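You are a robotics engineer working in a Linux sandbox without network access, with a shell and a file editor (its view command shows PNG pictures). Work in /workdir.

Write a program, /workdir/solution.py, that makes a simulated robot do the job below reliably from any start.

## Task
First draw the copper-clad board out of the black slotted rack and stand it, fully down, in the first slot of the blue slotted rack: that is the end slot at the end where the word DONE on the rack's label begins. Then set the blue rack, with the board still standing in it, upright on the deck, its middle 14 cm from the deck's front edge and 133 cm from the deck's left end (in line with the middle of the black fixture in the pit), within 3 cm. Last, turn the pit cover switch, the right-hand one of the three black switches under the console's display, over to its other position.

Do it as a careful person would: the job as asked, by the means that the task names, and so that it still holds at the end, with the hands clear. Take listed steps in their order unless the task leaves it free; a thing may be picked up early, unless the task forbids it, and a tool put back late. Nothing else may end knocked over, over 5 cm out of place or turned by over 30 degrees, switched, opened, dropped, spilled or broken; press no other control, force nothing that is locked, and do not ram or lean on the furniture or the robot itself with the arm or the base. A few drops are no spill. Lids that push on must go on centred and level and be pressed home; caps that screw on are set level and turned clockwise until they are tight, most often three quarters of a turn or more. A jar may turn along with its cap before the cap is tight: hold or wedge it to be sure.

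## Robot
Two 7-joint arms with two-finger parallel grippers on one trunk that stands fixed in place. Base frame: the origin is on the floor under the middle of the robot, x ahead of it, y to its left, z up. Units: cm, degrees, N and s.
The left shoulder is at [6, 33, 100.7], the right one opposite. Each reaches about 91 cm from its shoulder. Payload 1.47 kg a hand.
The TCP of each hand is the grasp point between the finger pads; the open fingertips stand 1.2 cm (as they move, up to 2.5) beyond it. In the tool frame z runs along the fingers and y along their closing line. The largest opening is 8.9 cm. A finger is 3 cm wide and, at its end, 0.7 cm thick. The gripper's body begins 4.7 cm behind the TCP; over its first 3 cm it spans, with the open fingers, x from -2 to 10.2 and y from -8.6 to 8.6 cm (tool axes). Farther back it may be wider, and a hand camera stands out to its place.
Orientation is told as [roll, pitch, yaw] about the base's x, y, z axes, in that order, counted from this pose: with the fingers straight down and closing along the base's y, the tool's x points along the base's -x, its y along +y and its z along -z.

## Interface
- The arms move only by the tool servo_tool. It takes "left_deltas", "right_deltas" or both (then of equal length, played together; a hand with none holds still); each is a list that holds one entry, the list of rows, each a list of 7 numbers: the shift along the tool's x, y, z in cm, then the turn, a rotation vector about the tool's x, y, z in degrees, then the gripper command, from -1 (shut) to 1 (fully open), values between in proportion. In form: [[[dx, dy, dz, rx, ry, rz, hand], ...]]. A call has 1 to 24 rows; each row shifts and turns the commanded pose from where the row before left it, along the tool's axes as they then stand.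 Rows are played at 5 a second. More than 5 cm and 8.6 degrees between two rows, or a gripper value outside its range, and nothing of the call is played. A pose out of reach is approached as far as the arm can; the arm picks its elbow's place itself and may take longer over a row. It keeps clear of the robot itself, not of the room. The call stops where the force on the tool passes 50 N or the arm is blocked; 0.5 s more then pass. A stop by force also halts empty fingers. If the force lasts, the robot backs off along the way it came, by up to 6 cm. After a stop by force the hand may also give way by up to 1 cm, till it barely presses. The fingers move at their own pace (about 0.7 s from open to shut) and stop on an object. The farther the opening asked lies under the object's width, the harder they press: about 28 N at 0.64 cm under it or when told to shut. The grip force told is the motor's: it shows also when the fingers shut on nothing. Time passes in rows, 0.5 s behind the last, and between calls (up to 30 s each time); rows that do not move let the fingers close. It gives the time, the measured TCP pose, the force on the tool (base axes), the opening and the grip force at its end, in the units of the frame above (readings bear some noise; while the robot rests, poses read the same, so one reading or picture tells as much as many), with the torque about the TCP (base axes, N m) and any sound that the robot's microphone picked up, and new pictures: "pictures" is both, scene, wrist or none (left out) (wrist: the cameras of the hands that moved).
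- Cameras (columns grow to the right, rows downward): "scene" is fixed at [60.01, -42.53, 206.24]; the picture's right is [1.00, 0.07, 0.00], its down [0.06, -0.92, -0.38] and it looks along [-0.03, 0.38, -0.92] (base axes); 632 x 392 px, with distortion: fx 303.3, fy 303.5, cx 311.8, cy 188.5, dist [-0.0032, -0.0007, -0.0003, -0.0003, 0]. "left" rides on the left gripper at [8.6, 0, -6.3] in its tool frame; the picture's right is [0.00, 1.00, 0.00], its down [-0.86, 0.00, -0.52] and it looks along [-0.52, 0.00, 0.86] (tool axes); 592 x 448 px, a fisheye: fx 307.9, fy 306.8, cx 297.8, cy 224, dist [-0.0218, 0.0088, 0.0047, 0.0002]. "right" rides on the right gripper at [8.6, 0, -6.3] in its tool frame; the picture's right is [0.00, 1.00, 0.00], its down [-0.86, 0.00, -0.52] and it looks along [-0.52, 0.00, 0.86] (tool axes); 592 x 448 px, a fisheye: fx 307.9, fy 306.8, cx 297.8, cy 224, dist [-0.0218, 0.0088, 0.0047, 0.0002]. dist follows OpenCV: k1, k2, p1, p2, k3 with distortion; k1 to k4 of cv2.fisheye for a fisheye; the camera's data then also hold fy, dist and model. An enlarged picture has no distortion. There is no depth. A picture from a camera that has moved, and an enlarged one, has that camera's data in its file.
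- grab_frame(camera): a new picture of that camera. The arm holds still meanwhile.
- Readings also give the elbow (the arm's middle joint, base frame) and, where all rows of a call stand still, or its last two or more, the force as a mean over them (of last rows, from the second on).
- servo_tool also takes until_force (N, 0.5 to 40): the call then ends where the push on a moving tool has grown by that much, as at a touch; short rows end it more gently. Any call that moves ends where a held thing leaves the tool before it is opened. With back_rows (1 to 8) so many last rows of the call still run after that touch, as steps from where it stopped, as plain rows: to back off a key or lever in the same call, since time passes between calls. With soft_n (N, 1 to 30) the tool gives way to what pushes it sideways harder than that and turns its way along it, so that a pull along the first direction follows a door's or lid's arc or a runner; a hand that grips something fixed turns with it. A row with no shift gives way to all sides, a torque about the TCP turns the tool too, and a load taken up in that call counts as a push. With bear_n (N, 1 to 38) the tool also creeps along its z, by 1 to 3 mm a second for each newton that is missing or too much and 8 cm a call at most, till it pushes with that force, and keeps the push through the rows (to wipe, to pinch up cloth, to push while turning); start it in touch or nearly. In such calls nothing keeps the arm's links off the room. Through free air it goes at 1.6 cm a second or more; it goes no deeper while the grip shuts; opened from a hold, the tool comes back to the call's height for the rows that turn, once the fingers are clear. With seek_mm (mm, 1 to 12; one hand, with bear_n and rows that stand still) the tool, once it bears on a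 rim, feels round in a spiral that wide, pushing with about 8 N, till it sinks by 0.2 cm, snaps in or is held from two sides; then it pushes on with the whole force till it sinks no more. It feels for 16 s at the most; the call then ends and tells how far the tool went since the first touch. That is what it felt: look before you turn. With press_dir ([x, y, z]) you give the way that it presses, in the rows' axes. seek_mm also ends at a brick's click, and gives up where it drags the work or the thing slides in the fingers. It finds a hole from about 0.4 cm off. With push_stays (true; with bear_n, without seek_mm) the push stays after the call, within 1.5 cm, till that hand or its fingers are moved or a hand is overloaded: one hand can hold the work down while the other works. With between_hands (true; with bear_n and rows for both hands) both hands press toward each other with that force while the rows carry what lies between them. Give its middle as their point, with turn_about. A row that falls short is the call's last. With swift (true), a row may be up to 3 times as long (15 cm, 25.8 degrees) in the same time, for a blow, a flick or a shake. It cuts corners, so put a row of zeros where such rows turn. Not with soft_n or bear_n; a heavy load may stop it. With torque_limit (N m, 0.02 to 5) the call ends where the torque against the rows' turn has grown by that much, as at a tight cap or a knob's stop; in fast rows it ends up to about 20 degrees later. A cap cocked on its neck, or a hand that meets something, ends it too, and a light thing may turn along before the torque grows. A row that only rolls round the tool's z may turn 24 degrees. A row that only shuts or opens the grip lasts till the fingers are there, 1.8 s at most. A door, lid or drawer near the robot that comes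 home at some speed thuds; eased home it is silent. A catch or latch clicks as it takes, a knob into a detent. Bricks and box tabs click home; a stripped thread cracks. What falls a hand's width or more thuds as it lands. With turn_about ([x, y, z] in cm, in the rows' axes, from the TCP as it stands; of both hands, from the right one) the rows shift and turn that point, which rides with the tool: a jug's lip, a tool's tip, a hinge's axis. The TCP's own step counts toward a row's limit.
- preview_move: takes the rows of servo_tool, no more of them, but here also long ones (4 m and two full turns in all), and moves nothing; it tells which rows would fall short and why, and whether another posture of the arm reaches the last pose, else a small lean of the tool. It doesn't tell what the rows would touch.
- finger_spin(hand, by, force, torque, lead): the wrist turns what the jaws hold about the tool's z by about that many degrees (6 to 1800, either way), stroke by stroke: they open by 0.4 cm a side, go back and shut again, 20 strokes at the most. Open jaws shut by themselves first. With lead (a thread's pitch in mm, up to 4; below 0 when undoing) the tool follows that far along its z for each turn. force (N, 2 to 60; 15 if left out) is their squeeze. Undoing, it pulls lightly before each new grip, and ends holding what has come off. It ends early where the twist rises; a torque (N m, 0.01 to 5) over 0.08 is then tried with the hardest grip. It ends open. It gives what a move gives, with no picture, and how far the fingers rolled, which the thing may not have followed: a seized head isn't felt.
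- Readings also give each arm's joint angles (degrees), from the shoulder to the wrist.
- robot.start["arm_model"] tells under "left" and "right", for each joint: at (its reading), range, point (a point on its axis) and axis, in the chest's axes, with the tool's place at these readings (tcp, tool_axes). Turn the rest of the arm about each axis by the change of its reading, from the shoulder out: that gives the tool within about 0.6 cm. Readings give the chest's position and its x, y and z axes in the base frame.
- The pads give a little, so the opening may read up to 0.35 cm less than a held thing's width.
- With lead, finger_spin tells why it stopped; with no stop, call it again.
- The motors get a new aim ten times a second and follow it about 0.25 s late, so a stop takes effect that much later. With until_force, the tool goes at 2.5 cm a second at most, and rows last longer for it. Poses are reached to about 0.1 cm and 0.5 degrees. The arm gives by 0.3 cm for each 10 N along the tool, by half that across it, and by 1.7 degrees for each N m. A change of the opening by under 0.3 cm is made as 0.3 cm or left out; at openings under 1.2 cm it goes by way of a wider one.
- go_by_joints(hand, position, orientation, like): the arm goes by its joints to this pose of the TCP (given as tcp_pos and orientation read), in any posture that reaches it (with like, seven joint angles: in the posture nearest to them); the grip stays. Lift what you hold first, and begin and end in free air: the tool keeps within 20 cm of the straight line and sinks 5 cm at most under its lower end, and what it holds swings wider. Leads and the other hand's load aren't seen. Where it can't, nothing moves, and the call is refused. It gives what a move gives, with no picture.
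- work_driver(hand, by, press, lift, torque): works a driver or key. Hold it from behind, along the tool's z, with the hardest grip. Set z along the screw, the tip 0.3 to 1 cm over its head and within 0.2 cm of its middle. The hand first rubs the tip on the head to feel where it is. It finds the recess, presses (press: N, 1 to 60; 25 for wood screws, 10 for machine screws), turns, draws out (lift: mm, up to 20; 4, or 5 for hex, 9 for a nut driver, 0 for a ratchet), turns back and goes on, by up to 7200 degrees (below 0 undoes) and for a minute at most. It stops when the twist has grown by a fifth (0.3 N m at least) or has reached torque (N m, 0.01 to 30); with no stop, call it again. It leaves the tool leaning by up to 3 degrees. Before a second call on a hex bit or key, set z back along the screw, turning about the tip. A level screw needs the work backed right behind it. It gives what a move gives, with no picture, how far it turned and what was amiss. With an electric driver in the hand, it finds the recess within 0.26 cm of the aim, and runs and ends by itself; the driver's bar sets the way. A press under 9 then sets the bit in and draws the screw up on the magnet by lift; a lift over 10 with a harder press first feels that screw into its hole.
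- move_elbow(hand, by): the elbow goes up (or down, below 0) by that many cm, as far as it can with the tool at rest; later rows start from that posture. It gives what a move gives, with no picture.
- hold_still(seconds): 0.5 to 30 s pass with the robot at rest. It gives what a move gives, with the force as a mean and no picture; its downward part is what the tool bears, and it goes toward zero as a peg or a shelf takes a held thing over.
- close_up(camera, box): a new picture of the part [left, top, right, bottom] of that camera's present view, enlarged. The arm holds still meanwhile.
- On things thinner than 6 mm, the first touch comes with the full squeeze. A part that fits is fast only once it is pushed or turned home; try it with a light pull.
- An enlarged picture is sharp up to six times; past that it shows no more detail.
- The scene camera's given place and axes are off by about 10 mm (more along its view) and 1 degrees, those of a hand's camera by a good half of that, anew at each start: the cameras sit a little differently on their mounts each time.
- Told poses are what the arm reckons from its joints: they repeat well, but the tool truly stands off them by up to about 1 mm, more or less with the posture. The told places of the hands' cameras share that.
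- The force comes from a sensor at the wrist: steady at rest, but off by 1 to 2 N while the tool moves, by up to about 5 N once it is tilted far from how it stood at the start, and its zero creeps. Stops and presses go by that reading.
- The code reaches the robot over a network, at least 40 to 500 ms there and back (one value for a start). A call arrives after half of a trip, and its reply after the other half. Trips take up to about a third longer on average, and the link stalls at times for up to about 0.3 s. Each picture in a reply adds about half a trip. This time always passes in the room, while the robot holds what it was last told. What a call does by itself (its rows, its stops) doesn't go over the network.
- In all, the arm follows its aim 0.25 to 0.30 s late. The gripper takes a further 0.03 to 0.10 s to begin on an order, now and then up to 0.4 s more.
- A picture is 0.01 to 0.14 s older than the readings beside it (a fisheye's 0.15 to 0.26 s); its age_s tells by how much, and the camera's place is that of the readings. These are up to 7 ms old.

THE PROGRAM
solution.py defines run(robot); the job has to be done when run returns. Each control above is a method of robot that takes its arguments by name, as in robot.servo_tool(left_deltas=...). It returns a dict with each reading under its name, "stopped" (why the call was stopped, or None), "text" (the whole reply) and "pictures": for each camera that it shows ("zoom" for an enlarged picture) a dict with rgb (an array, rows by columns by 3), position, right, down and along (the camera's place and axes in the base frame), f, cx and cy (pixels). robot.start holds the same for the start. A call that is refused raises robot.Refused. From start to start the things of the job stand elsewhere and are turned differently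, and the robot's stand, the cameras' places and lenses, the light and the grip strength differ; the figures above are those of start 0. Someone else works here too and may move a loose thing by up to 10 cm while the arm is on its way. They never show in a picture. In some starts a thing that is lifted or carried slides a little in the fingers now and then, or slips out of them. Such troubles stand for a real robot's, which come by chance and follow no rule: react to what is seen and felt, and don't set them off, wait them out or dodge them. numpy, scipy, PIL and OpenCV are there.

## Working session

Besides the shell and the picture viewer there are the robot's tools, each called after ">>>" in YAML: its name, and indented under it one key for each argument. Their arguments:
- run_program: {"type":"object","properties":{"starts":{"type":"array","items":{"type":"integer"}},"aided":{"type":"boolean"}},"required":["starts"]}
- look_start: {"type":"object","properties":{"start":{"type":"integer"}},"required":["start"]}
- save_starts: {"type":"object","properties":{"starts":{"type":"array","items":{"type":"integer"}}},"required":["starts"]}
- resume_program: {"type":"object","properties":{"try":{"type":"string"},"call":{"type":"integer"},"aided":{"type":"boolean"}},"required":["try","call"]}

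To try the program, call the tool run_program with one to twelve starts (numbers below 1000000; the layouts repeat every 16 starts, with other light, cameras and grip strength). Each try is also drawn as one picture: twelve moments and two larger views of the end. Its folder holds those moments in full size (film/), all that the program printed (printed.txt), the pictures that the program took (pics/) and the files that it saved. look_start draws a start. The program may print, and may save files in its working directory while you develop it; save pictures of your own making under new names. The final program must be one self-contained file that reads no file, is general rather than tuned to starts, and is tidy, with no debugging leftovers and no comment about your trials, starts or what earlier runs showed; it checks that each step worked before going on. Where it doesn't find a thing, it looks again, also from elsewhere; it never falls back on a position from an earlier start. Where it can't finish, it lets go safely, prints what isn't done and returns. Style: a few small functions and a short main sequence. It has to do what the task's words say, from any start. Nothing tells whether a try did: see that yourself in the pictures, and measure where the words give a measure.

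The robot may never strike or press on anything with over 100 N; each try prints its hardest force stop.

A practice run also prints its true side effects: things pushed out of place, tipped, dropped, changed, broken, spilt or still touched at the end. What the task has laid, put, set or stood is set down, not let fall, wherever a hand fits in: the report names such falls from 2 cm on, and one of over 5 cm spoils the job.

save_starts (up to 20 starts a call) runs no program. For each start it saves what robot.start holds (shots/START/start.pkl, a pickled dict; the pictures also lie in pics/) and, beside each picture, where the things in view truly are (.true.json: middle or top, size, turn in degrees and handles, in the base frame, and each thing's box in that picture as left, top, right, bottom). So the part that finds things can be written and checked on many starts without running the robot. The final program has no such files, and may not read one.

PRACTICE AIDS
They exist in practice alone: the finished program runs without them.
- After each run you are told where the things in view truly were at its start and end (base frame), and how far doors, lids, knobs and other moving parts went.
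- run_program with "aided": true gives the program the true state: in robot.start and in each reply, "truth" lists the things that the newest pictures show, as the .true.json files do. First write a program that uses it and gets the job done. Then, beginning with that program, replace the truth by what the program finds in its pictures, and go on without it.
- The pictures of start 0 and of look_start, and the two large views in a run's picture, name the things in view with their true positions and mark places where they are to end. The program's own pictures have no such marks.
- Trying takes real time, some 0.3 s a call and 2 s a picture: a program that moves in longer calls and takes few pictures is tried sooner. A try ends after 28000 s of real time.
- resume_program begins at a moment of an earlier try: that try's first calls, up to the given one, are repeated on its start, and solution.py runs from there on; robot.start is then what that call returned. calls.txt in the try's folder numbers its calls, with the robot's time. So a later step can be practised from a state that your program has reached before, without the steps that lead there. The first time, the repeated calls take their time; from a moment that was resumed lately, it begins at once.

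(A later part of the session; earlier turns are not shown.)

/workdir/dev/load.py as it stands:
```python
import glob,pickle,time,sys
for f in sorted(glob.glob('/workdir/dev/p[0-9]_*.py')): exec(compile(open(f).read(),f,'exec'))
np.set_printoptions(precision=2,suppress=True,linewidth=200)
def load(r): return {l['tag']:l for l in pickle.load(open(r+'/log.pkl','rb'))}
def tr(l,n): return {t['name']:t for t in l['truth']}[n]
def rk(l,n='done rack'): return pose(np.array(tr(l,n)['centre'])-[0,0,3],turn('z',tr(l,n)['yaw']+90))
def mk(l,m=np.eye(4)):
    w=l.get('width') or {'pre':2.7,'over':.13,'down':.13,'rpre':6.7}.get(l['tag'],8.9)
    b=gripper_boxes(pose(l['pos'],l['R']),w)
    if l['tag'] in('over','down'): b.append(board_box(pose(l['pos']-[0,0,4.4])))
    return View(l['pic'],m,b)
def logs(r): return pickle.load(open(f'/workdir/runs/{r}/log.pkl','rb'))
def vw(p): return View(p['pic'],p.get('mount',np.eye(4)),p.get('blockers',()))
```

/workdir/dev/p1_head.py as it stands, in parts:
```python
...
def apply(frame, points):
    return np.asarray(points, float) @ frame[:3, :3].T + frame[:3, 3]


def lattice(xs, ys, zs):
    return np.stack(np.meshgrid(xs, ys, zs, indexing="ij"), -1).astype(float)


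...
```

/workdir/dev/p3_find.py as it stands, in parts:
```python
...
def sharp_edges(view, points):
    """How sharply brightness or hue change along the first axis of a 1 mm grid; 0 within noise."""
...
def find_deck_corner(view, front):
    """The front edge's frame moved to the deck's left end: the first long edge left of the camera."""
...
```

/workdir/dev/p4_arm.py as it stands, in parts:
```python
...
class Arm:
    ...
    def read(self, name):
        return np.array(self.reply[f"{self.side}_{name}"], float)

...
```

```bash
cd /workdir && cat > dev/t16.py <<'E'
exec(open('/workdir/dev/load.py').read())
for r in sorted(sum((glob.glob(f'/workdir/runs/{a}*') for a in sys.argv[1:]),[])):
    P=logs(r.split('/')[-1])
    for p in P:
        for name,a,kw in p.get('calls',[]):
            if name!='find_deck_corner': continue
            v=vw(p); c=find_deck_corner(v,*a)
            if c is None: print(r[-8:],None); continue
            e=sharp_edges(v,apply(c,lattice(np.arange(-4,4,.1),np.arange(-8,8.1,.25),0)[:,:,0]))[32:48].max(0)
            print(r[-8:],c[:2,3],'%.1f'%(v.share*1e3),(e[::4]*1e3).astype(int))
E
python3 dev/t16.py 011 012
```

```text
1_start0 [ 41.67 100.06] 30.0 [ 0  0 30 30 30 30 30 30 28  0  0  0  0  0  0  0  1]
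_start10 [36.1  95.03] 14.3 [27  0  0  0  0  0  0  0  0  0  0  0  0  0  0  0  0]
_start12 [ 31.33 105.04] 25.1 [30 30 30 30 30 30 30 30 30  0  0  0  0  0  0  0  0]
start101 [31.85 99.98] 30.0 [ 0  0 19 26 30 30 30 30 29  0  0  0  0  0  0  0  0]
start102 [ 36.33 100.13] 30.0 [ 0  0  0 30 30 30 30 30 30  0  0  0  0  0  0  1  2]
start103 [ 36.15 104.93] 15.4 [30 30 30 30 30 30 30 30 30  1  0  0  0  0  0  0  0]
start104 [31.2 95. ] 6.8 [0 0 0 0 0 0 0 0 8 0 0 0 0 0 0 0 0]
start105 [36.18 99.77] 20.8 [ 0  0 30 30 30 30 30 30 29  0  0  0  0  0  0  0  0]
start106 [36.1  94.87] 18.0 [17 16 18 19 19 19 29 30 18  0  0  0  0  0  0  0  0]
start107 [31.13 94.98] 26.0 [24  0  0  0  0  0  0  0  0  0  0  0  0  0  0  0  0]
start108 [ 31.85 104.9 ] 14.3 [30 30 30 30 30 30 30 30 18  0  0  0  0  0  0  0  0]
start109 [ 36.47 100.01] 30.0 [27 27 30 30 30 30 30 30 30  1  0  0  0  0  0  0  0]
start110 [ 36.15 100.  ] 27.9 [30 30 30 30 30 30 30 30 30  1  0  0  0  0  0  0  0]
start111 [36.47 94.88] 7.1 [30 30 24 21 19 16 19 24 14  0  0  0  0  0  0  0  0]
start112 [ 41.4  100.01] 28.9 [22 26 30 30 30 30 30 30 30  1  0  0  0  0  0  0  0]
```

```bash
cd /workdir/dev && wc -l p*.py debug.py && cat build.sh && cat p1_head.py p2_rack.py
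```

```text
  201 p1_head.py
  131 p2_rack.py
  169 p3_find.py
   79 p4_arm.py
  326 p5_steps.py
   60 debug.py
  966 total
#!/bin/bash
# usage: build.sh [debug]
cd /workdir
if [ "$1" = debug ]; then cat dev/p[0-9]_*.py dev/debug.py $2 > solution.py
else cat dev/p[0-9]_*.py | grep -v '^ *view.share = ' > solution.py; fi
python3 -c "import solution" && rm -rf __pycache__ && wc -l solution.py
"""Move the board to the DONE rack, set that rack before the pit, turn the pit cover switch.

Lengths are in cm and angles in degrees; poses are 4x4 matrices in the base frame.
A rack's frame lies on the deck under its middle, x along the slots and away from the robot.
The board's frame lies in its middle, x along its long side and y across its faces.
"""
import itertools
import operator

import cv2
import numpy as np
from scipy import ndimage
from scipy.optimize import least_squares
from scipy.spatial.transform import Rotation

RACK_TOP, RACK_FLOOR, RACK_WALL = 6.0, 0.7, 10.3
COMB_IN, COMB_OUT = 6.8, 9.8
SLOTS, SLOT_HALF = np.arange(-7.5, 8), 0.15
BOARD_HALF, BOARD_THICKNESS, BORDER = np.array([9.5, 6.9]), 0.13, np.array([0.8, 0.7])
SEATED = RACK_FLOOR + BOARD_HALF[1]
GOAL_FROM_FRONT, GOAL_FROM_LEFT = 14.0, 133.0
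HAND_CAMERA = np.array([8.6, 0.0, -6.3])
SHOULDERS = {"left": np.array([6, 33, 100.7]), "right": np.array([6, -33, 100.7])}
WRIST, WRIST_REACH = np.array([0, 0, -24.7]), 69.0
STRIPE_ABOVE_AXIS = 1.0
UPRIGHT, IN_ITS_PLANE, ANY_POSE = [0, 1, 2, 5], [0, 2, 4], [0, 1, 2, 3, 4, 5]
by_score = operator.itemgetter(0)


class Failed(Exception):
    """A step could not be done."""


# ---------------------------------------------------------------- geometry

def turn(axes, *angles):
    return Rotation.from_euler(axes, np.squeeze(angles), degrees=True).as_matrix()


def attitude(roll, pitch, yaw):
    return turn("xyz", roll, pitch, yaw) @ np.diag([-1.0, 1.0, -1.0])


def pose(place=(0, 0, 0), axes=np.eye(3)):
    matrix = np.eye(4)
    matrix[:3, :3], matrix[:3, 3] = axes, place
    return matrix


def twist(step):
    """The pose made of a shift and a rotation vector."""
    return pose(step[:3], Rotation.from_rotvec(step[3:], degrees=True).as_matrix())


def step_between(a, b):
    """The shift and rotation vector, in a's axes, that lead from pose a to pose b."""
    change = np.linalg.inv(a) @ b
    return np.r_[change[:3, 3], Rotation.from_matrix(change[:3, :3]).as_rotvec(degrees=True)]


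def apply(frame, points):
    return np.asarray(points, float) @ frame[:3, :3].T + frame[:3, 3]


def lattice(xs, ys, zs):
    return np.stack(np.meshgrid(xs, ys, zs, indexing="ij"), -1).astype(float)


def raised(frame, by):
    return pose([0, 0, by]) @ frame


def heading(frame):
    return np.degrees(np.arctan2(frame[1, 0], frame[0, 0]))


def levelled(frame):
    return pose(frame[:3, 3], turn("z", heading(frame)))


def distance(a, b):
    return np.linalg.norm(a[:3, 3] - b[:3, 3])


# ---------------------------------------------------------------- pictures

class View:
    """A picture, its camera, and the boxes (pose, low, high) known to block the sight."""

    def __init__(self, picture, mount=np.eye(4), blockers=()):
        self.picture, self.mount, self.blockers = picture, mount, list(blockers)
        axes = np.column_stack([picture[k] for k in ("right", "down", "along")])
        self.told = pose(picture["position"], Rotation.from_matrix(axes).as_matrix())
        self.focal = np.array([picture["f"], picture.get("fy", picture["f"])])
        self.centre = np.array([picture["cx"], picture["cy"]])
        self.fisheye = picture.get("model") == "fisheye"
        self.rgb = np.asarray(picture["rgb"], np.float32)
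        self.grey = self.rgb.mean(2)
        red, _, blue = cv2.split(cv2.GaussianBlur(self.rgb, (0, 0), 0.8))
        self.blue = ((blue - red) / (blue + red + 20) > 0.22).astype(np.float32)

    @property
    def camera(self):
        return self.told @ self.mount

    def project(self, points):
        local = apply(np.linalg.inv(self.camera), points)
        if not self.fisheye:
            return local[..., :2] / np.maximum(local[..., 2:], 1e-3) * self.focal + self.centre
        radius = np.linalg.norm(local[..., :2], axis=-1, keepdims=True) + 1e-9
        angle = np.arctan2(radius, local[..., 2:])
        bent = angle * np.polyval([*self.picture["dist"][::-1], 1], angle ** 2)
        return local[..., :2] / radius * bent * self.focal + self.centre

    def ray(self, pixel):
        flat = (np.asarray(pixel, float) - self.centre) / self.focal
        if self.fisheye:
            lens = np.asarray(self.picture["dist"], float)
            flat = cv2.fisheye.undistortPoints(flat.reshape(1, 1, 2), np.eye(3), lens).ravel()
        return self.camera[:3, :3] @ np.r_[flat, 1] / np.linalg.norm([*flat, 1])

    def sample(self, image, points):
        pixels = self.project(points)
        return ndimage.map_coordinates(image, [pixels[..., 1], pixels[..., 0]], order=1, mode="nearest")

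    def sees(self, points):
        pixels = self.project(points)
        seen = np.all((pixels > 2) & (pixels < np.array(self.grey.shape[::-1]) - 3), -1)
        for frame, low, high in self.blockers:
            eye = apply(np.linalg.inv(frame), self.camera[:3, 3])
            way = apply(np.linalg.inv(frame), points) - eye + 1e-9
            a, b = (low - eye) / way, (high - eye) / way
            enter, leave = np.minimum(a, b).max(-1), np.maximum(a, b).min(-1)
            seen &= np.maximum(enter, 0) > np.minimum(leave, 1)
        return seen


def gripper_boxes(tool, opening):
    """Boxes round the gripper's body, fingers and finger links."""
    inner = opening / 2 - 0.3
    boxes = [(tool, [-3, -9, -9], [3, 9, -4.3])]
    for side in (-1, 1):
        boxes.append((tool, [-1.8, side * inner, -5], [1.8, side * (inner + 1.8), 2.7]))
        boxes.append((tool, [-1.8, side * inner, -5], [1.8, side * (inner + 4.5), -1.5]))
    return boxes


def board_box(board):
    return board, [-9.7, -0.25, -7.1], [9.7, 0.25, 7.1]


def triangulate(views, pixels):
    """The point nearest to the pixels' rays, and its largest distance from one of them."""
    eyes = [view.camera[:3, 3] for view in views]
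    rays = [view.ray(pixel) for view, pixel in zip(views, pixels)]
    across = [np.eye(3) - np.outer(ray, ray) for ray in rays]
    point = np.linalg.lstsq(sum(across), sum(a @ e for a, e in zip(across, eyes)), rcond=None)[0]
    return point, max(np.linalg.norm(a @ (point - e)) for a, e in zip(across, eyes))


def match_edges(view, image, frame, model):
    """Find where the image gets darker across each edge of a flat model.

    The model holds edge points, for each a reach toward its dark side, and the plane's normal.
    Returns the points that were matched, their pixels and the edges' normals in the picture.
    """
    points, reaches, normal = model
    along = np.linspace(-1, 1, 25)
    lines = apply(frame, points[:, None] + reaches[:, None] * along[:, None])
    profile = view.sample(cv2.GaussianBlur(image, (0, 0), 0.6), lines)
    fall = -ndimage.gaussian_filter1d(profile, 1.5, order=1, mode="nearest")
    rows, peak = np.arange(len(points)), fall[:, 1:-1].argmax(1) + 1
    before, top, after = (fall[rows, peak + k] for k in (-1, 0, 1))
    good = view.sees(lines).all(1) & (abs(peak - 12) < 10) & (top > 0.005 * profile.mean(1))
    shift = along[peak] + (after - before) / (2 * top - before - after + 1e-6) / 24
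    found = (points + reaches * shift[:, None])[good]
    pixels = view.project(apply(frame, found))
    tangents = view.project(apply(frame, found + np.cross(normal, reaches[good]))) - pixels
    normals = tangents[:, ::-1] * [1, -1] / np.linalg.norm(tangents, axis=1, keepdims=True)
    return points[good], pixels, normals


def edge_errors(view, frame, matches):
    points, pixels, normals = matches
    return ((view.project(apply(frame, points)) - pixels) * normals).sum(1)


def fit_edges(view, image, frame, model, free):
    """Refine the free parts of a model's pose. Returns the share of edges that agree, and it."""
    basis = np.eye(6)[free]
    for _ in range(3):
        matches = match_edges(view, image, frame, model)
        if len(matches[0]) < 20:
            return 0.0, frame
        fit = least_squares(lambda x: edge_errors(view, frame @ twist(x @ basis), matches),
                            np.zeros(len(free)), loss="soft_l1", f_scale=0.3)
        frame = frame @ twist(fit.x @ basis)
    tolerance = 0.003 * view.focal[0]
    return np.sum(abs(fit.fun) < tolerance) / max(view.sees(apply(frame, model[0])).sum(), 40), frame


# ---------------------------------------------------------------- finding the racks

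def teeth_model(slots=SLOTS):
    """The outlines of the tops of a rack's teeth round its empty slots."""
    edges = []
    for comb, side in itertools.product((-1, 1), repeat=2):
        for x, slot in itertools.product(np.linspace(COMB_IN + 0.5, COMB_OUT - 0.5, 4), slots):
            edges.append([[comb * x, slot + side * SLOT_HALF, RACK_TOP], [0, -side * 0.3, 0]])
        for tooth in slots + side * 0.38:
            edges.append([[comb * COMB_OUT, tooth, RACK_TOP], [comb * 0.4, 0, 0]])
            edges.append([[comb * COMB_IN, tooth, RACK_TOP], [-comb * 0.4, 0, 0]])
    return *np.array(edges).swapaxes(0, 1), [0, 0, 1]


def teeth_image(view, blue):
    """An image in which the teeth's tops are brighter than all around them."""
    return view.rgb[..., 2] - 0.7 * view.rgb[..., 0] if blue else view.grey


def plan_view(view, frame, blue):
    """At the height of the teeth, 1 mm a cell: log brightness, rack colour, and what is seen."""
    cells = np.arange(-250, 250) / 10
    points = apply(frame, lattice(cells, cells, RACK_TOP)[:, :, 0])
    shade = np.log(view.sample(view.grey, points) + 5)
    colour = view.sample(view.blue, points)
    if not blue:
        colour = (ndimage.maximum_filter(colour, 7) < 0.5) & (shade < np.log(np.median(view.grey) + 5))
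    return shade, ndimage.grey_closing(colour.astype(np.float32), 7), view.sees(points)


def align_to_teeth(view, near, blue):
    """Turn a frame along the slots and lift it till their spacing in the picture is right."""
    frame = pose(near[:3, 3])
    shade, colour, seen = plan_view(view, frame, blue)
    detail = np.clip(shade - ndimage.gaussian_filter(shade, 4), -0.2, 0.2) * colour * seen
    power = ndimage.gaussian_filter(abs(np.fft.fftshift(np.fft.fft2(detail, (1024, 1024)))) ** 2, 3)
    waves = lattice(*[(np.arange(1024) - 512) / 102.4] * 2, 0)[:, :, 0]
    power *= (abs(np.linalg.norm(waves, axis=-1) - 1) < 0.25) & (waves[..., 1] >= 0)
    blobs = ndimage.label(power > 0.5 * power.max())[0]
    peak = blobs == blobs.flat[power.argmax()]
    wave = np.average(waves[peak], axis=0, weights=power[peak] + 1e-9)
    rise = (view.camera[2, 3] - frame[2, 3] - RACK_TOP) * (1 - np.linalg.norm(wave))
    return frame @ pose(axes=turn("z", np.degrees(np.arctan2(-wave[0], wave[1])))), rise


def match_combs(view, frame, blue, slots):
    """Move a nearly aligned frame to where two rows of dark slots and the rack's colour fit best."""
    shade, colour, seen = plan_view(view, frame, blue)
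    shade = ndimage.gaussian_filter(shade, (1.5, 0.7))
    groove = np.minimum(np.roll(shade, 5, 1), np.roll(shade, -5, 1)) - shade
    groove = np.float32((np.clip(groove / 0.15, 0, 1) * colour - 0.3) * seen)
    colour = np.float32((colour - 0.5) * seen)
    cells, trials = np.arange(-115, 116) / 10, []
    for yaw in range(-7, 8):
        x, y, _ = (lattice(cells, cells, 0)[:, :, 0] @ turn("z", yaw)).transpose(2, 0, 1)
        combs = np.float32((abs(x) > COMB_IN) & (abs(x) < COMB_OUT) & (abs(y - slots.mean()) < len(slots) / 2))
        score = cv2.filter2D(groove, -1, combs * np.maximum(-np.cos(2 * np.pi * y), 0))
        score = (score + 0.2 * cv2.filter2D(colour, -1, combs))[90:-90, 90:-90]
        cell = np.array(np.unravel_index(score.argmax(), score.shape))
        trials.append((score.max(), pose([*(cell - 160) / 10, 0], turn("z", yaw))))
    return frame @ max(trials, key=by_score)[1]


def fit_teeth(view, rack, blue=True, free=UPRIGHT, slots=SLOTS):
    """Fit a rack's pose to its teeth's edges, also trying either comb a slot further along."""
    image, model = teeth_image(view, blue), teeth_model(slots)
    skew = np.degrees(1 / (COMB_IN + COMB_OUT))
    skips = [pose([0, (near + far) / 2, 0], turn("z", (far - near) * skew))
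             for near, far in ((1, 1), (-1, -1), (1, 0), (-1, 0), (0, 1), (0, -1))]
    share, rack = fit_edges(view, image, rack, model, free)
    while True:
        rival = max((fit_edges(view, image, rack @ skip, model, free) for skip in skips), key=by_score)
        if rival[0] < share + 0.04:
            return share, rack
        share, rack = rival


def find_rack(view, near, blue=True, free=UPRIGHT, slots=SLOTS):
    """The pose of the blue or the black rack within 16 cm of `near`, or None."""
    frame, rise = align_to_teeth(view, near, blue)
    for lift in [0] if free == UPRIGHT else [rise, 0]:
        share, rack = fit_teeth(view, match_combs(view, raised(frame, lift), blue, slots), blue, free, slots)
        view.share = share
        if share > (0.75 if blue else 0.5):
            return rack
    return None


def solve_mount(views, sightings):
    """From several sightings of the blue rack: the camera's true seat on the hand, the rack's
    pose, and the typical error in pixels of the view that fits worst."""
    model = teeth_model()
    matches = [match_edges(v, teeth_image(v, True), s, model) for v, s in zip(views, sightings)]

    def rack(x):
        return pose(x[6:9], turn("z", x[9]))

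    def errors(x):
        for view in views:
            view.mount = twist(x[:6])
        return [edge_errors(view, rack(x), found) for view, found in zip(views, matches)]

    start = np.r_[np.zeros(6), sightings[0][:3, 3], heading(sightings[0])]
    x = least_squares(lambda x: np.concatenate([*errors(x), x[:6]]), start, loss="soft_l1").x
    return twist(x[:6]), rack(x), max(np.median(abs(e)) for e in errors(x))


def glimpse_blue_rack(robot):
    """The blue rack's rough pose from the scene camera, or None."""
    view = View(robot.grab_frame(camera="scene")["pictures"]["scene"])
    mask = cv2.morphologyEx(view.blue.astype(np.uint8), cv2.MORPH_CLOSE, np.ones((5, 5)))
    _, _, stats, middles = cv2.connectedComponentsWithStats(mask)
    areas = np.r_[0, stats[1:, cv2.CC_STAT_AREA]]
    if areas.max() < 400:
        return None
    middle, size = middles[areas.argmax()], np.sqrt(areas.max())
    near = view.camera[:3, 3] + view.ray(middle) * view.focal[0] * 2 * COMB_OUT / size
    box = np.clip([middle - size, middle + size], 0, view.grey.shape[::-1]).ravel().astype(int).tolist()
    zoom = View(robot.close_up(camera="scene", box=box)["pictures"]["zoom"])
    rack = find_rack(zoom, pose(near - [0, 0, RACK_TOP]), free=ANY_POSE)
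    return None if rack is None else levelled(rack)


def first_slot(view, rack):
    """The first slot's y in the blue rack: the end slot on the left of one who faces the label."""
    label = apply(rack, lattice(-RACK_WALL, np.linspace(-4, 4, 33), np.linspace(1.6, 2.8, 5)))
    faces_robot = view.sample(view.blue, label).mean() < 0.8
    view.share = view.sample(view.blue, label).mean()
    return SLOTS[-1] if faces_robot else SLOTS[0]
```

```bash
cd /workdir/dev && cat p3_find.py p4_arm.py
```

```text
# ---------------------------------------------------------------- finding the board

def outline_model(inset, side):
    """A rectangle `inset` inside the board's rim, dark toward the outside (1) or inside (-1)."""
    half_x, half_z = BOARD_HALF - inset
    edges = []
    for end, share in itertools.product((-1, 1), np.linspace(-0.9, 0.9, 16)):
        edges.append([[share * half_x, 0, end * half_z], [0, 0, end * side * 0.6]])
        edges.append([[end * half_x, 0, share * half_z], [end * side * 0.6, 0, 0]])
    return *np.array(edges).swapaxes(0, 1), [0, 1, 0]


def board_slot(view, rack):
    """The y in a rack of the slot over which the board's pale top edge shows, or None."""
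    ys = np.arange(-105, 106) / 10
    points = apply(rack, lattice(np.linspace(-9, 9, 37), ys, SEATED + BOARD_HALF[1])[:, :, 0])
    shade = np.log(view.sample(view.rgb.min(2), points) + 10)
    sides = np.array([np.roll(shade, 5, 1), np.roll(shade, -5, 1)])
    ridge = np.clip(shade - sides.max(0), 0, 0.4) + np.clip(shade - sides.min(0), 0, 0.6)
    score = np.mean(ridge * view.sees(points), 0) * (abs(ys) < 10)
    view.share = score.max(), ys[score.argmax()], score[abs(ys - ys[score.argmax()]) > 0.7].max()
    return np.floor(ys[score.argmax()]) + 0.5 if score.max() > 0.45 else None


def fit_board_face(view, board, pivot_height):
    """From a view of its face: the board's pose after any sliding or turning in its plane."""
    paleness = view.rgb.min(2)
    model = points, reaches, _ = outline_model(BORDER, -1)
    probes = np.array([points - reaches / 2, points + reaches / 2, points - 1.6 * reaches])[:, ::3]
    shade = np.log(cv2.GaussianBlur(paleness, (0, 0), 0.7) + 10)
    shifts = lattice(np.arange(-2, 2.1, 0.25), 0, np.arange(-5.5, 2, 0.25)).reshape(-1, 3)
    trials = []
    for angle in np.arange(-30, 31, 1.5):
        swing = pose([0, 0, pivot_height], turn("y", angle)) @ pose([0, 0, -pivot_height])
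        probed = view.sample(shade, apply(board, apply(swing, probes)[:, None] + shifts[:, None]))
        score = np.clip(probed[0] - probed[1:], -0.3, 0.3).mean((0, 2))
        trials.append((score.max(), pose(shifts[score.argmax()]) @ swing))
    score, change = max(trials, key=by_score)
    share, board = fit_edges(view, paleness, board @ change, model, IN_ITS_PLANE)
    view.share = score, share
    return board if score > 0.1 and share > 0.4 else None


def fit_board_edge(view, board):
    """From the holding hand's camera: the board's pose refined across its plane."""
    side = -1 if step_between(board, view.camera)[1] > 0 else 1
    points = lattice(np.linspace(0, 9, 90), side * BOARD_THICKNESS / 2, BOARD_HALF[1]).reshape(-1, 3)
    model = points, np.tile([0, side * 0.25, 0], (len(points), 1)), [0, 0, 1]
    share, fitted = fit_edges(View(view.picture, view.mount), view.rgb[..., 0], board, model, [1, 5])
    change = abs(step_between(board, fitted))
    view.share = share, step_between(board, fitted)[[1, 5]]
    return fitted if share > 0.4 and change[1] < 0.3 and change[5] < 1.8 else board


def lowest_corner(board):
    return apply(board, lattice([-BOARD_HALF[0], BOARD_HALF[0]], 0, -BOARD_HALF[1]))[..., 2].min()


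def standing_in(rack, slot):
    return rack @ pose([0, slot, SEATED])


def is_seated(board, rack, slot):
    offset = abs(step_between(standing_in(rack, slot), board))
    return np.all(offset < [0.7, 0.35, 0.35, 3, 2, 2])


# ---------------------------------------------------------------- finding the deck and the switch

def sharp_edges(view, points):
    """How sharply brightness or hue change along the first axis of a 1 mm grid; 0 within noise."""
    red, green, blue = (np.log(view.sample(view.rgb[..., k], points) + 10) for k in range(3))
    layers = np.array([(red + green + blue) / 3, 2.5 * (blue - green)])
    fine, coarse = (ndimage.gaussian_filter(layers, (0, width, 3), order=(0, 1, 0)) for width in (1.5, 6))
    strength = np.linalg.norm(fine - coarse, axis=0)
    return np.clip(strength - 0.004 - 2 * np.median(strength), 0, 0.03) * view.sees(points)


def find_front_edge(views, height):
    """A frame on the deck's front edge, x to the back: the longest line across all the views."""
    points, votes = [], []
    for view in views:
        grid = lattice(np.arange(-30, 5, 0.1), np.arange(-35, 35, 0.25), 0)[:, :, 0]
        grid += [*view.camera[:2, 3], height]
        strength = sharp_edges(view, grid)
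        points.extend(grid[strength > 0])
        votes.extend(strength[strength > 0])
    points, votes, trials = np.array(points), np.array(votes), []
    for yaw in np.arange(-12, 12.1, 0.1):
        tally, xs = np.histogram(points @ turn("z", yaw)[:, 0], 1000, (0, 100), weights=votes)
        tally = ndimage.gaussian_filter(tally, 1.5)
        trials.append((tally.max(), pose(axes=turn("z", yaw)) @ pose([xs[tally.argmax()], 0, height])))
    tally, frame = max(trials, key=by_score)
    view.share = tally
    return frame if tally > 1 else None


def find_deck_corner(view, front):
    """The front edge's frame moved to the deck's left end: the first long edge left of the camera."""
    ys = apply(np.linalg.inv(front), view.camera[:3, 3])[1] + np.arange(0, 48, 0.1)
    grid = apply(front, lattice(np.arange(1, 22, 0.25), ys, 0)[:, :, 0].swapaxes(0, 1))
    strength = np.median(sharp_edges(view, grid), axis=1)
    first = np.argmax(strength > 0)
    view.share = strength[first:first + 10].max()
    return front @ pose([0, ys[first + strength[first:first + 10].argmax()], 0]) if first else None


def dark_patches(grey, level):
    """Labels of the patches darker than a level, with their holes filled."""
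    return ndimage.label(ndimage.binary_fill_holes(ndimage.binary_opening(grey < level)))


def switch_pixel(view, deck):
    """The pixel of the right-hand one of the three black switches under the display, or None."""
    ahead = pose(view.camera[:3, 3], deck[:3, :3])
    points = apply(ahead, lattice(300, np.arange(350, -350, -1), np.arange(0, -500, -1))[0].swapaxes(0, 1))
    red, green, blue = (view.sample(view.rgb[..., k], points) for k in range(3))
    glow = (green > 1.4 * np.maximum(red, blue) + 10) & view.sees(points)
    words = ndimage.find_objects(ndimage.label(ndimage.maximum_filter(glow, (3, 15)))[0])
    if not words:
        return None
    rows, columns = max(words, key=lambda box: box[1].stop - box[1].start)
    width = columns.stop - columns.start
    under = np.s_[rows.stop:rows.stop + int(0.75 * width),
                  max(columns.start - width // 2, 0):columns.stop + width // 2]
    panel = np.max([red, green, blue], 0)[under]
    if panel.size < 400:
        return None
    patches, _ = dark_patches(panel, 0.5 * np.median(panel))
    knobs = []
    for label, box in enumerate(ndimage.find_objects(patches), 1):
        patch = patches[box] == label
        if 0.1 * width < min(patch.shape) and max(patch.shape) < 0.35 * width and patch.mean() > 0.25:
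            knobs.append((patch.sum(), *ndimage.center_of_mass(patches == label)))
    if len(knobs) < 3:
        return None
    left, middle, right = sorted(np.array(sorted(knobs)[-3:])[:, 1:], key=lambda knob: knob[1])
    if np.linalg.norm(left + right - 2 * middle) > 0.1 * width:
        return None
    return view.project(points[under][round(right[0]), round(right[1])])


def stripe_pixels(view):
    """The two ends of the white stripe on the switch that fills a close-up, or None."""
    grey = cv2.GaussianBlur(view.grey, (0, 0), 1.5)
    patches, count = dark_patches(grey, 0.6 * np.median(grey))
    if not count:
        return None
    height, width = grey.shape
    central = patches[height // 4:-height // 4, width // 4:-width // 4]
    knob = patches == 1 + np.bincount(central.ravel(), minlength=2)[1:].argmax()
    marks, count = ndimage.label(knob & (grey > (np.median(grey[knob]) + np.percentile(grey[knob], 99)) / 2))
    if not count:
        return None
    pixels = np.argwhere(marks == 1 + np.bincount(marks.ravel())[1:].argmax())[:, ::-1]
    if len(pixels) < 100:
        return None
    spread, axes = np.linalg.eigh(np.cov(pixels.T))
    half = axes[:, 1] * np.sqrt(3 * spread[1]) * -np.sign(axes[1, 1])
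    return pixels.mean(0) + [-half, half] if spread[1] > 5 * spread[0] else None


def stripe_angle(view, ends, face):
    """The stripe's angle, clockwise from upright, on a plane (a frame with x as its normal)."""
    eye = apply(np.linalg.inv(face), view.camera[:3, 3])
    low, high = (ray * -eye[0] / ray[0] for ray in (face[:3, :3].T @ view.ray(end) for end in ends))
    return np.degrees(np.arctan2(low[1] - high[1], high[2] - low[2]))


# ---------------------------------------------------------------- the arms

class Arm:
    """One arm: its last readings, the pose it was last told, and its camera's seat."""

    def __init__(self, robot, side):
        self.robot, self.side, self.reply = robot, side, robot.start
        self.aim, self.grip, self.mount = self.tool, 1.0, np.eye(4)

    def read(self, name):
        return np.array(self.reply[f"{self.side}_{name}"], float)

    @property
    def tool(self):
        return pose(self.read("tcp_pos"), attitude(*self.read("orientation")))

    def play(self, steps, **options):
        rows = [[*map(float, step), self.grip] for step in steps]
        self.reply = self.robot.servo_tool(**{f"{self.side}_deltas": [rows]}, **options)
        return not self.reply["stopped"]

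    def set_grip(self, grip):
        self.grip = grip
        self.play(np.zeros((2, 6)))

    def move(self, goal, pace=3.5, spin=7.0, **options):
        """Go straight to a pose, `pace` cm and `spin` degrees a row. False if stopped on the way."""
        way = step_between(self.aim, goal)
        count = int(max(np.linalg.norm(way[:3]) / pace, np.linalg.norm(way[3:]) / spin)) + 1
        stations = [twist(way * share) for share in [*np.linspace(0, 1, count + 1), 1, 1]]
        steps = [step_between(a, b) for a, b in zip(stations, stations[1:])]
        arrived = all(self.play(steps[k:k + 24], **options) for k in range(0, len(steps), 24))
        self.aim = goal if arrived and distance(goal, self.tool) < 0.6 else self.tool
        return arrived

    def swing(self, goal, posture):
        """Go to a pose by the joints, in the posture nearest to the given one."""
        angles = Rotation.from_matrix(goal[:3, :3] @ attitude(0, 0, 0)).as_euler("xyz", degrees=True)
        self.reply = self.robot.go_by_joints(hand=self.side, position=goal[:3, 3].tolist(),
                                             orientation=angles.tolist(), like=posture)
        self.aim = self.tool

    def within_reach(self, goal):
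        """A pose drawn toward the shoulder as far as is needed to reach it."""
        stretch = apply(goal, WRIST) - SHOULDERS[self.side]
        return pose(stretch * min(WRIST_REACH / np.linalg.norm(stretch) - 1, 0)) @ goal

    def trim(self, goal, point):
        """Bring the measured pose as near to a goal as the joints allow, a given point first."""
        for attempt in range(6):
            slant = Rotation.from_matrix(goal[:3, :3] @ self.tool[:3, :3].T).as_rotvec(degrees=True)
            if attempt > 3 or np.all(abs(slant) < [0.4, 0.5, 0.18]):
                slant[:] = 0
            miss = point - apply(self.tool @ np.linalg.inv(goal), point)
            if not slant.any() and np.all(abs(miss) < [0.12, 0.04, 0.15]):
                return
            self.move(twist([*(point + miss), *slant]) @ pose(-point) @ self.aim)

    def look(self, *blockers):
        picture = self.robot.grab_frame(camera=self.side)["pictures"][self.side]
        return View(picture, self.mount, [*gripper_boxes(self.tool, self.read("width")), *blockers])

    def look_from(self, spot, *blockers):
        if not self.move(self.within_reach(spot)):
            raise Failed(f"the {self.side} arm was stopped: {self.reply['stopped']}")
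        return self.look(*blockers)

    def look_closely(self, pixel, radius):
        box = np.r_[pixel - radius, pixel + radius].clip(0).astype(int).tolist()
        return View(self.robot.close_up(camera=self.side, box=box)["pictures"]["zoom"], self.mount)

    def let_go(self):
        """Set down whatever is held, open, and draw the fingers back."""
        if self.grip == -1:
            self.move(raised(self.aim, -10), 0.2, until_force=6)
            self.set_grip(0.5)
            self.move(self.aim @ pose([0, 0, -8]), 1.0, until_force=6)
```

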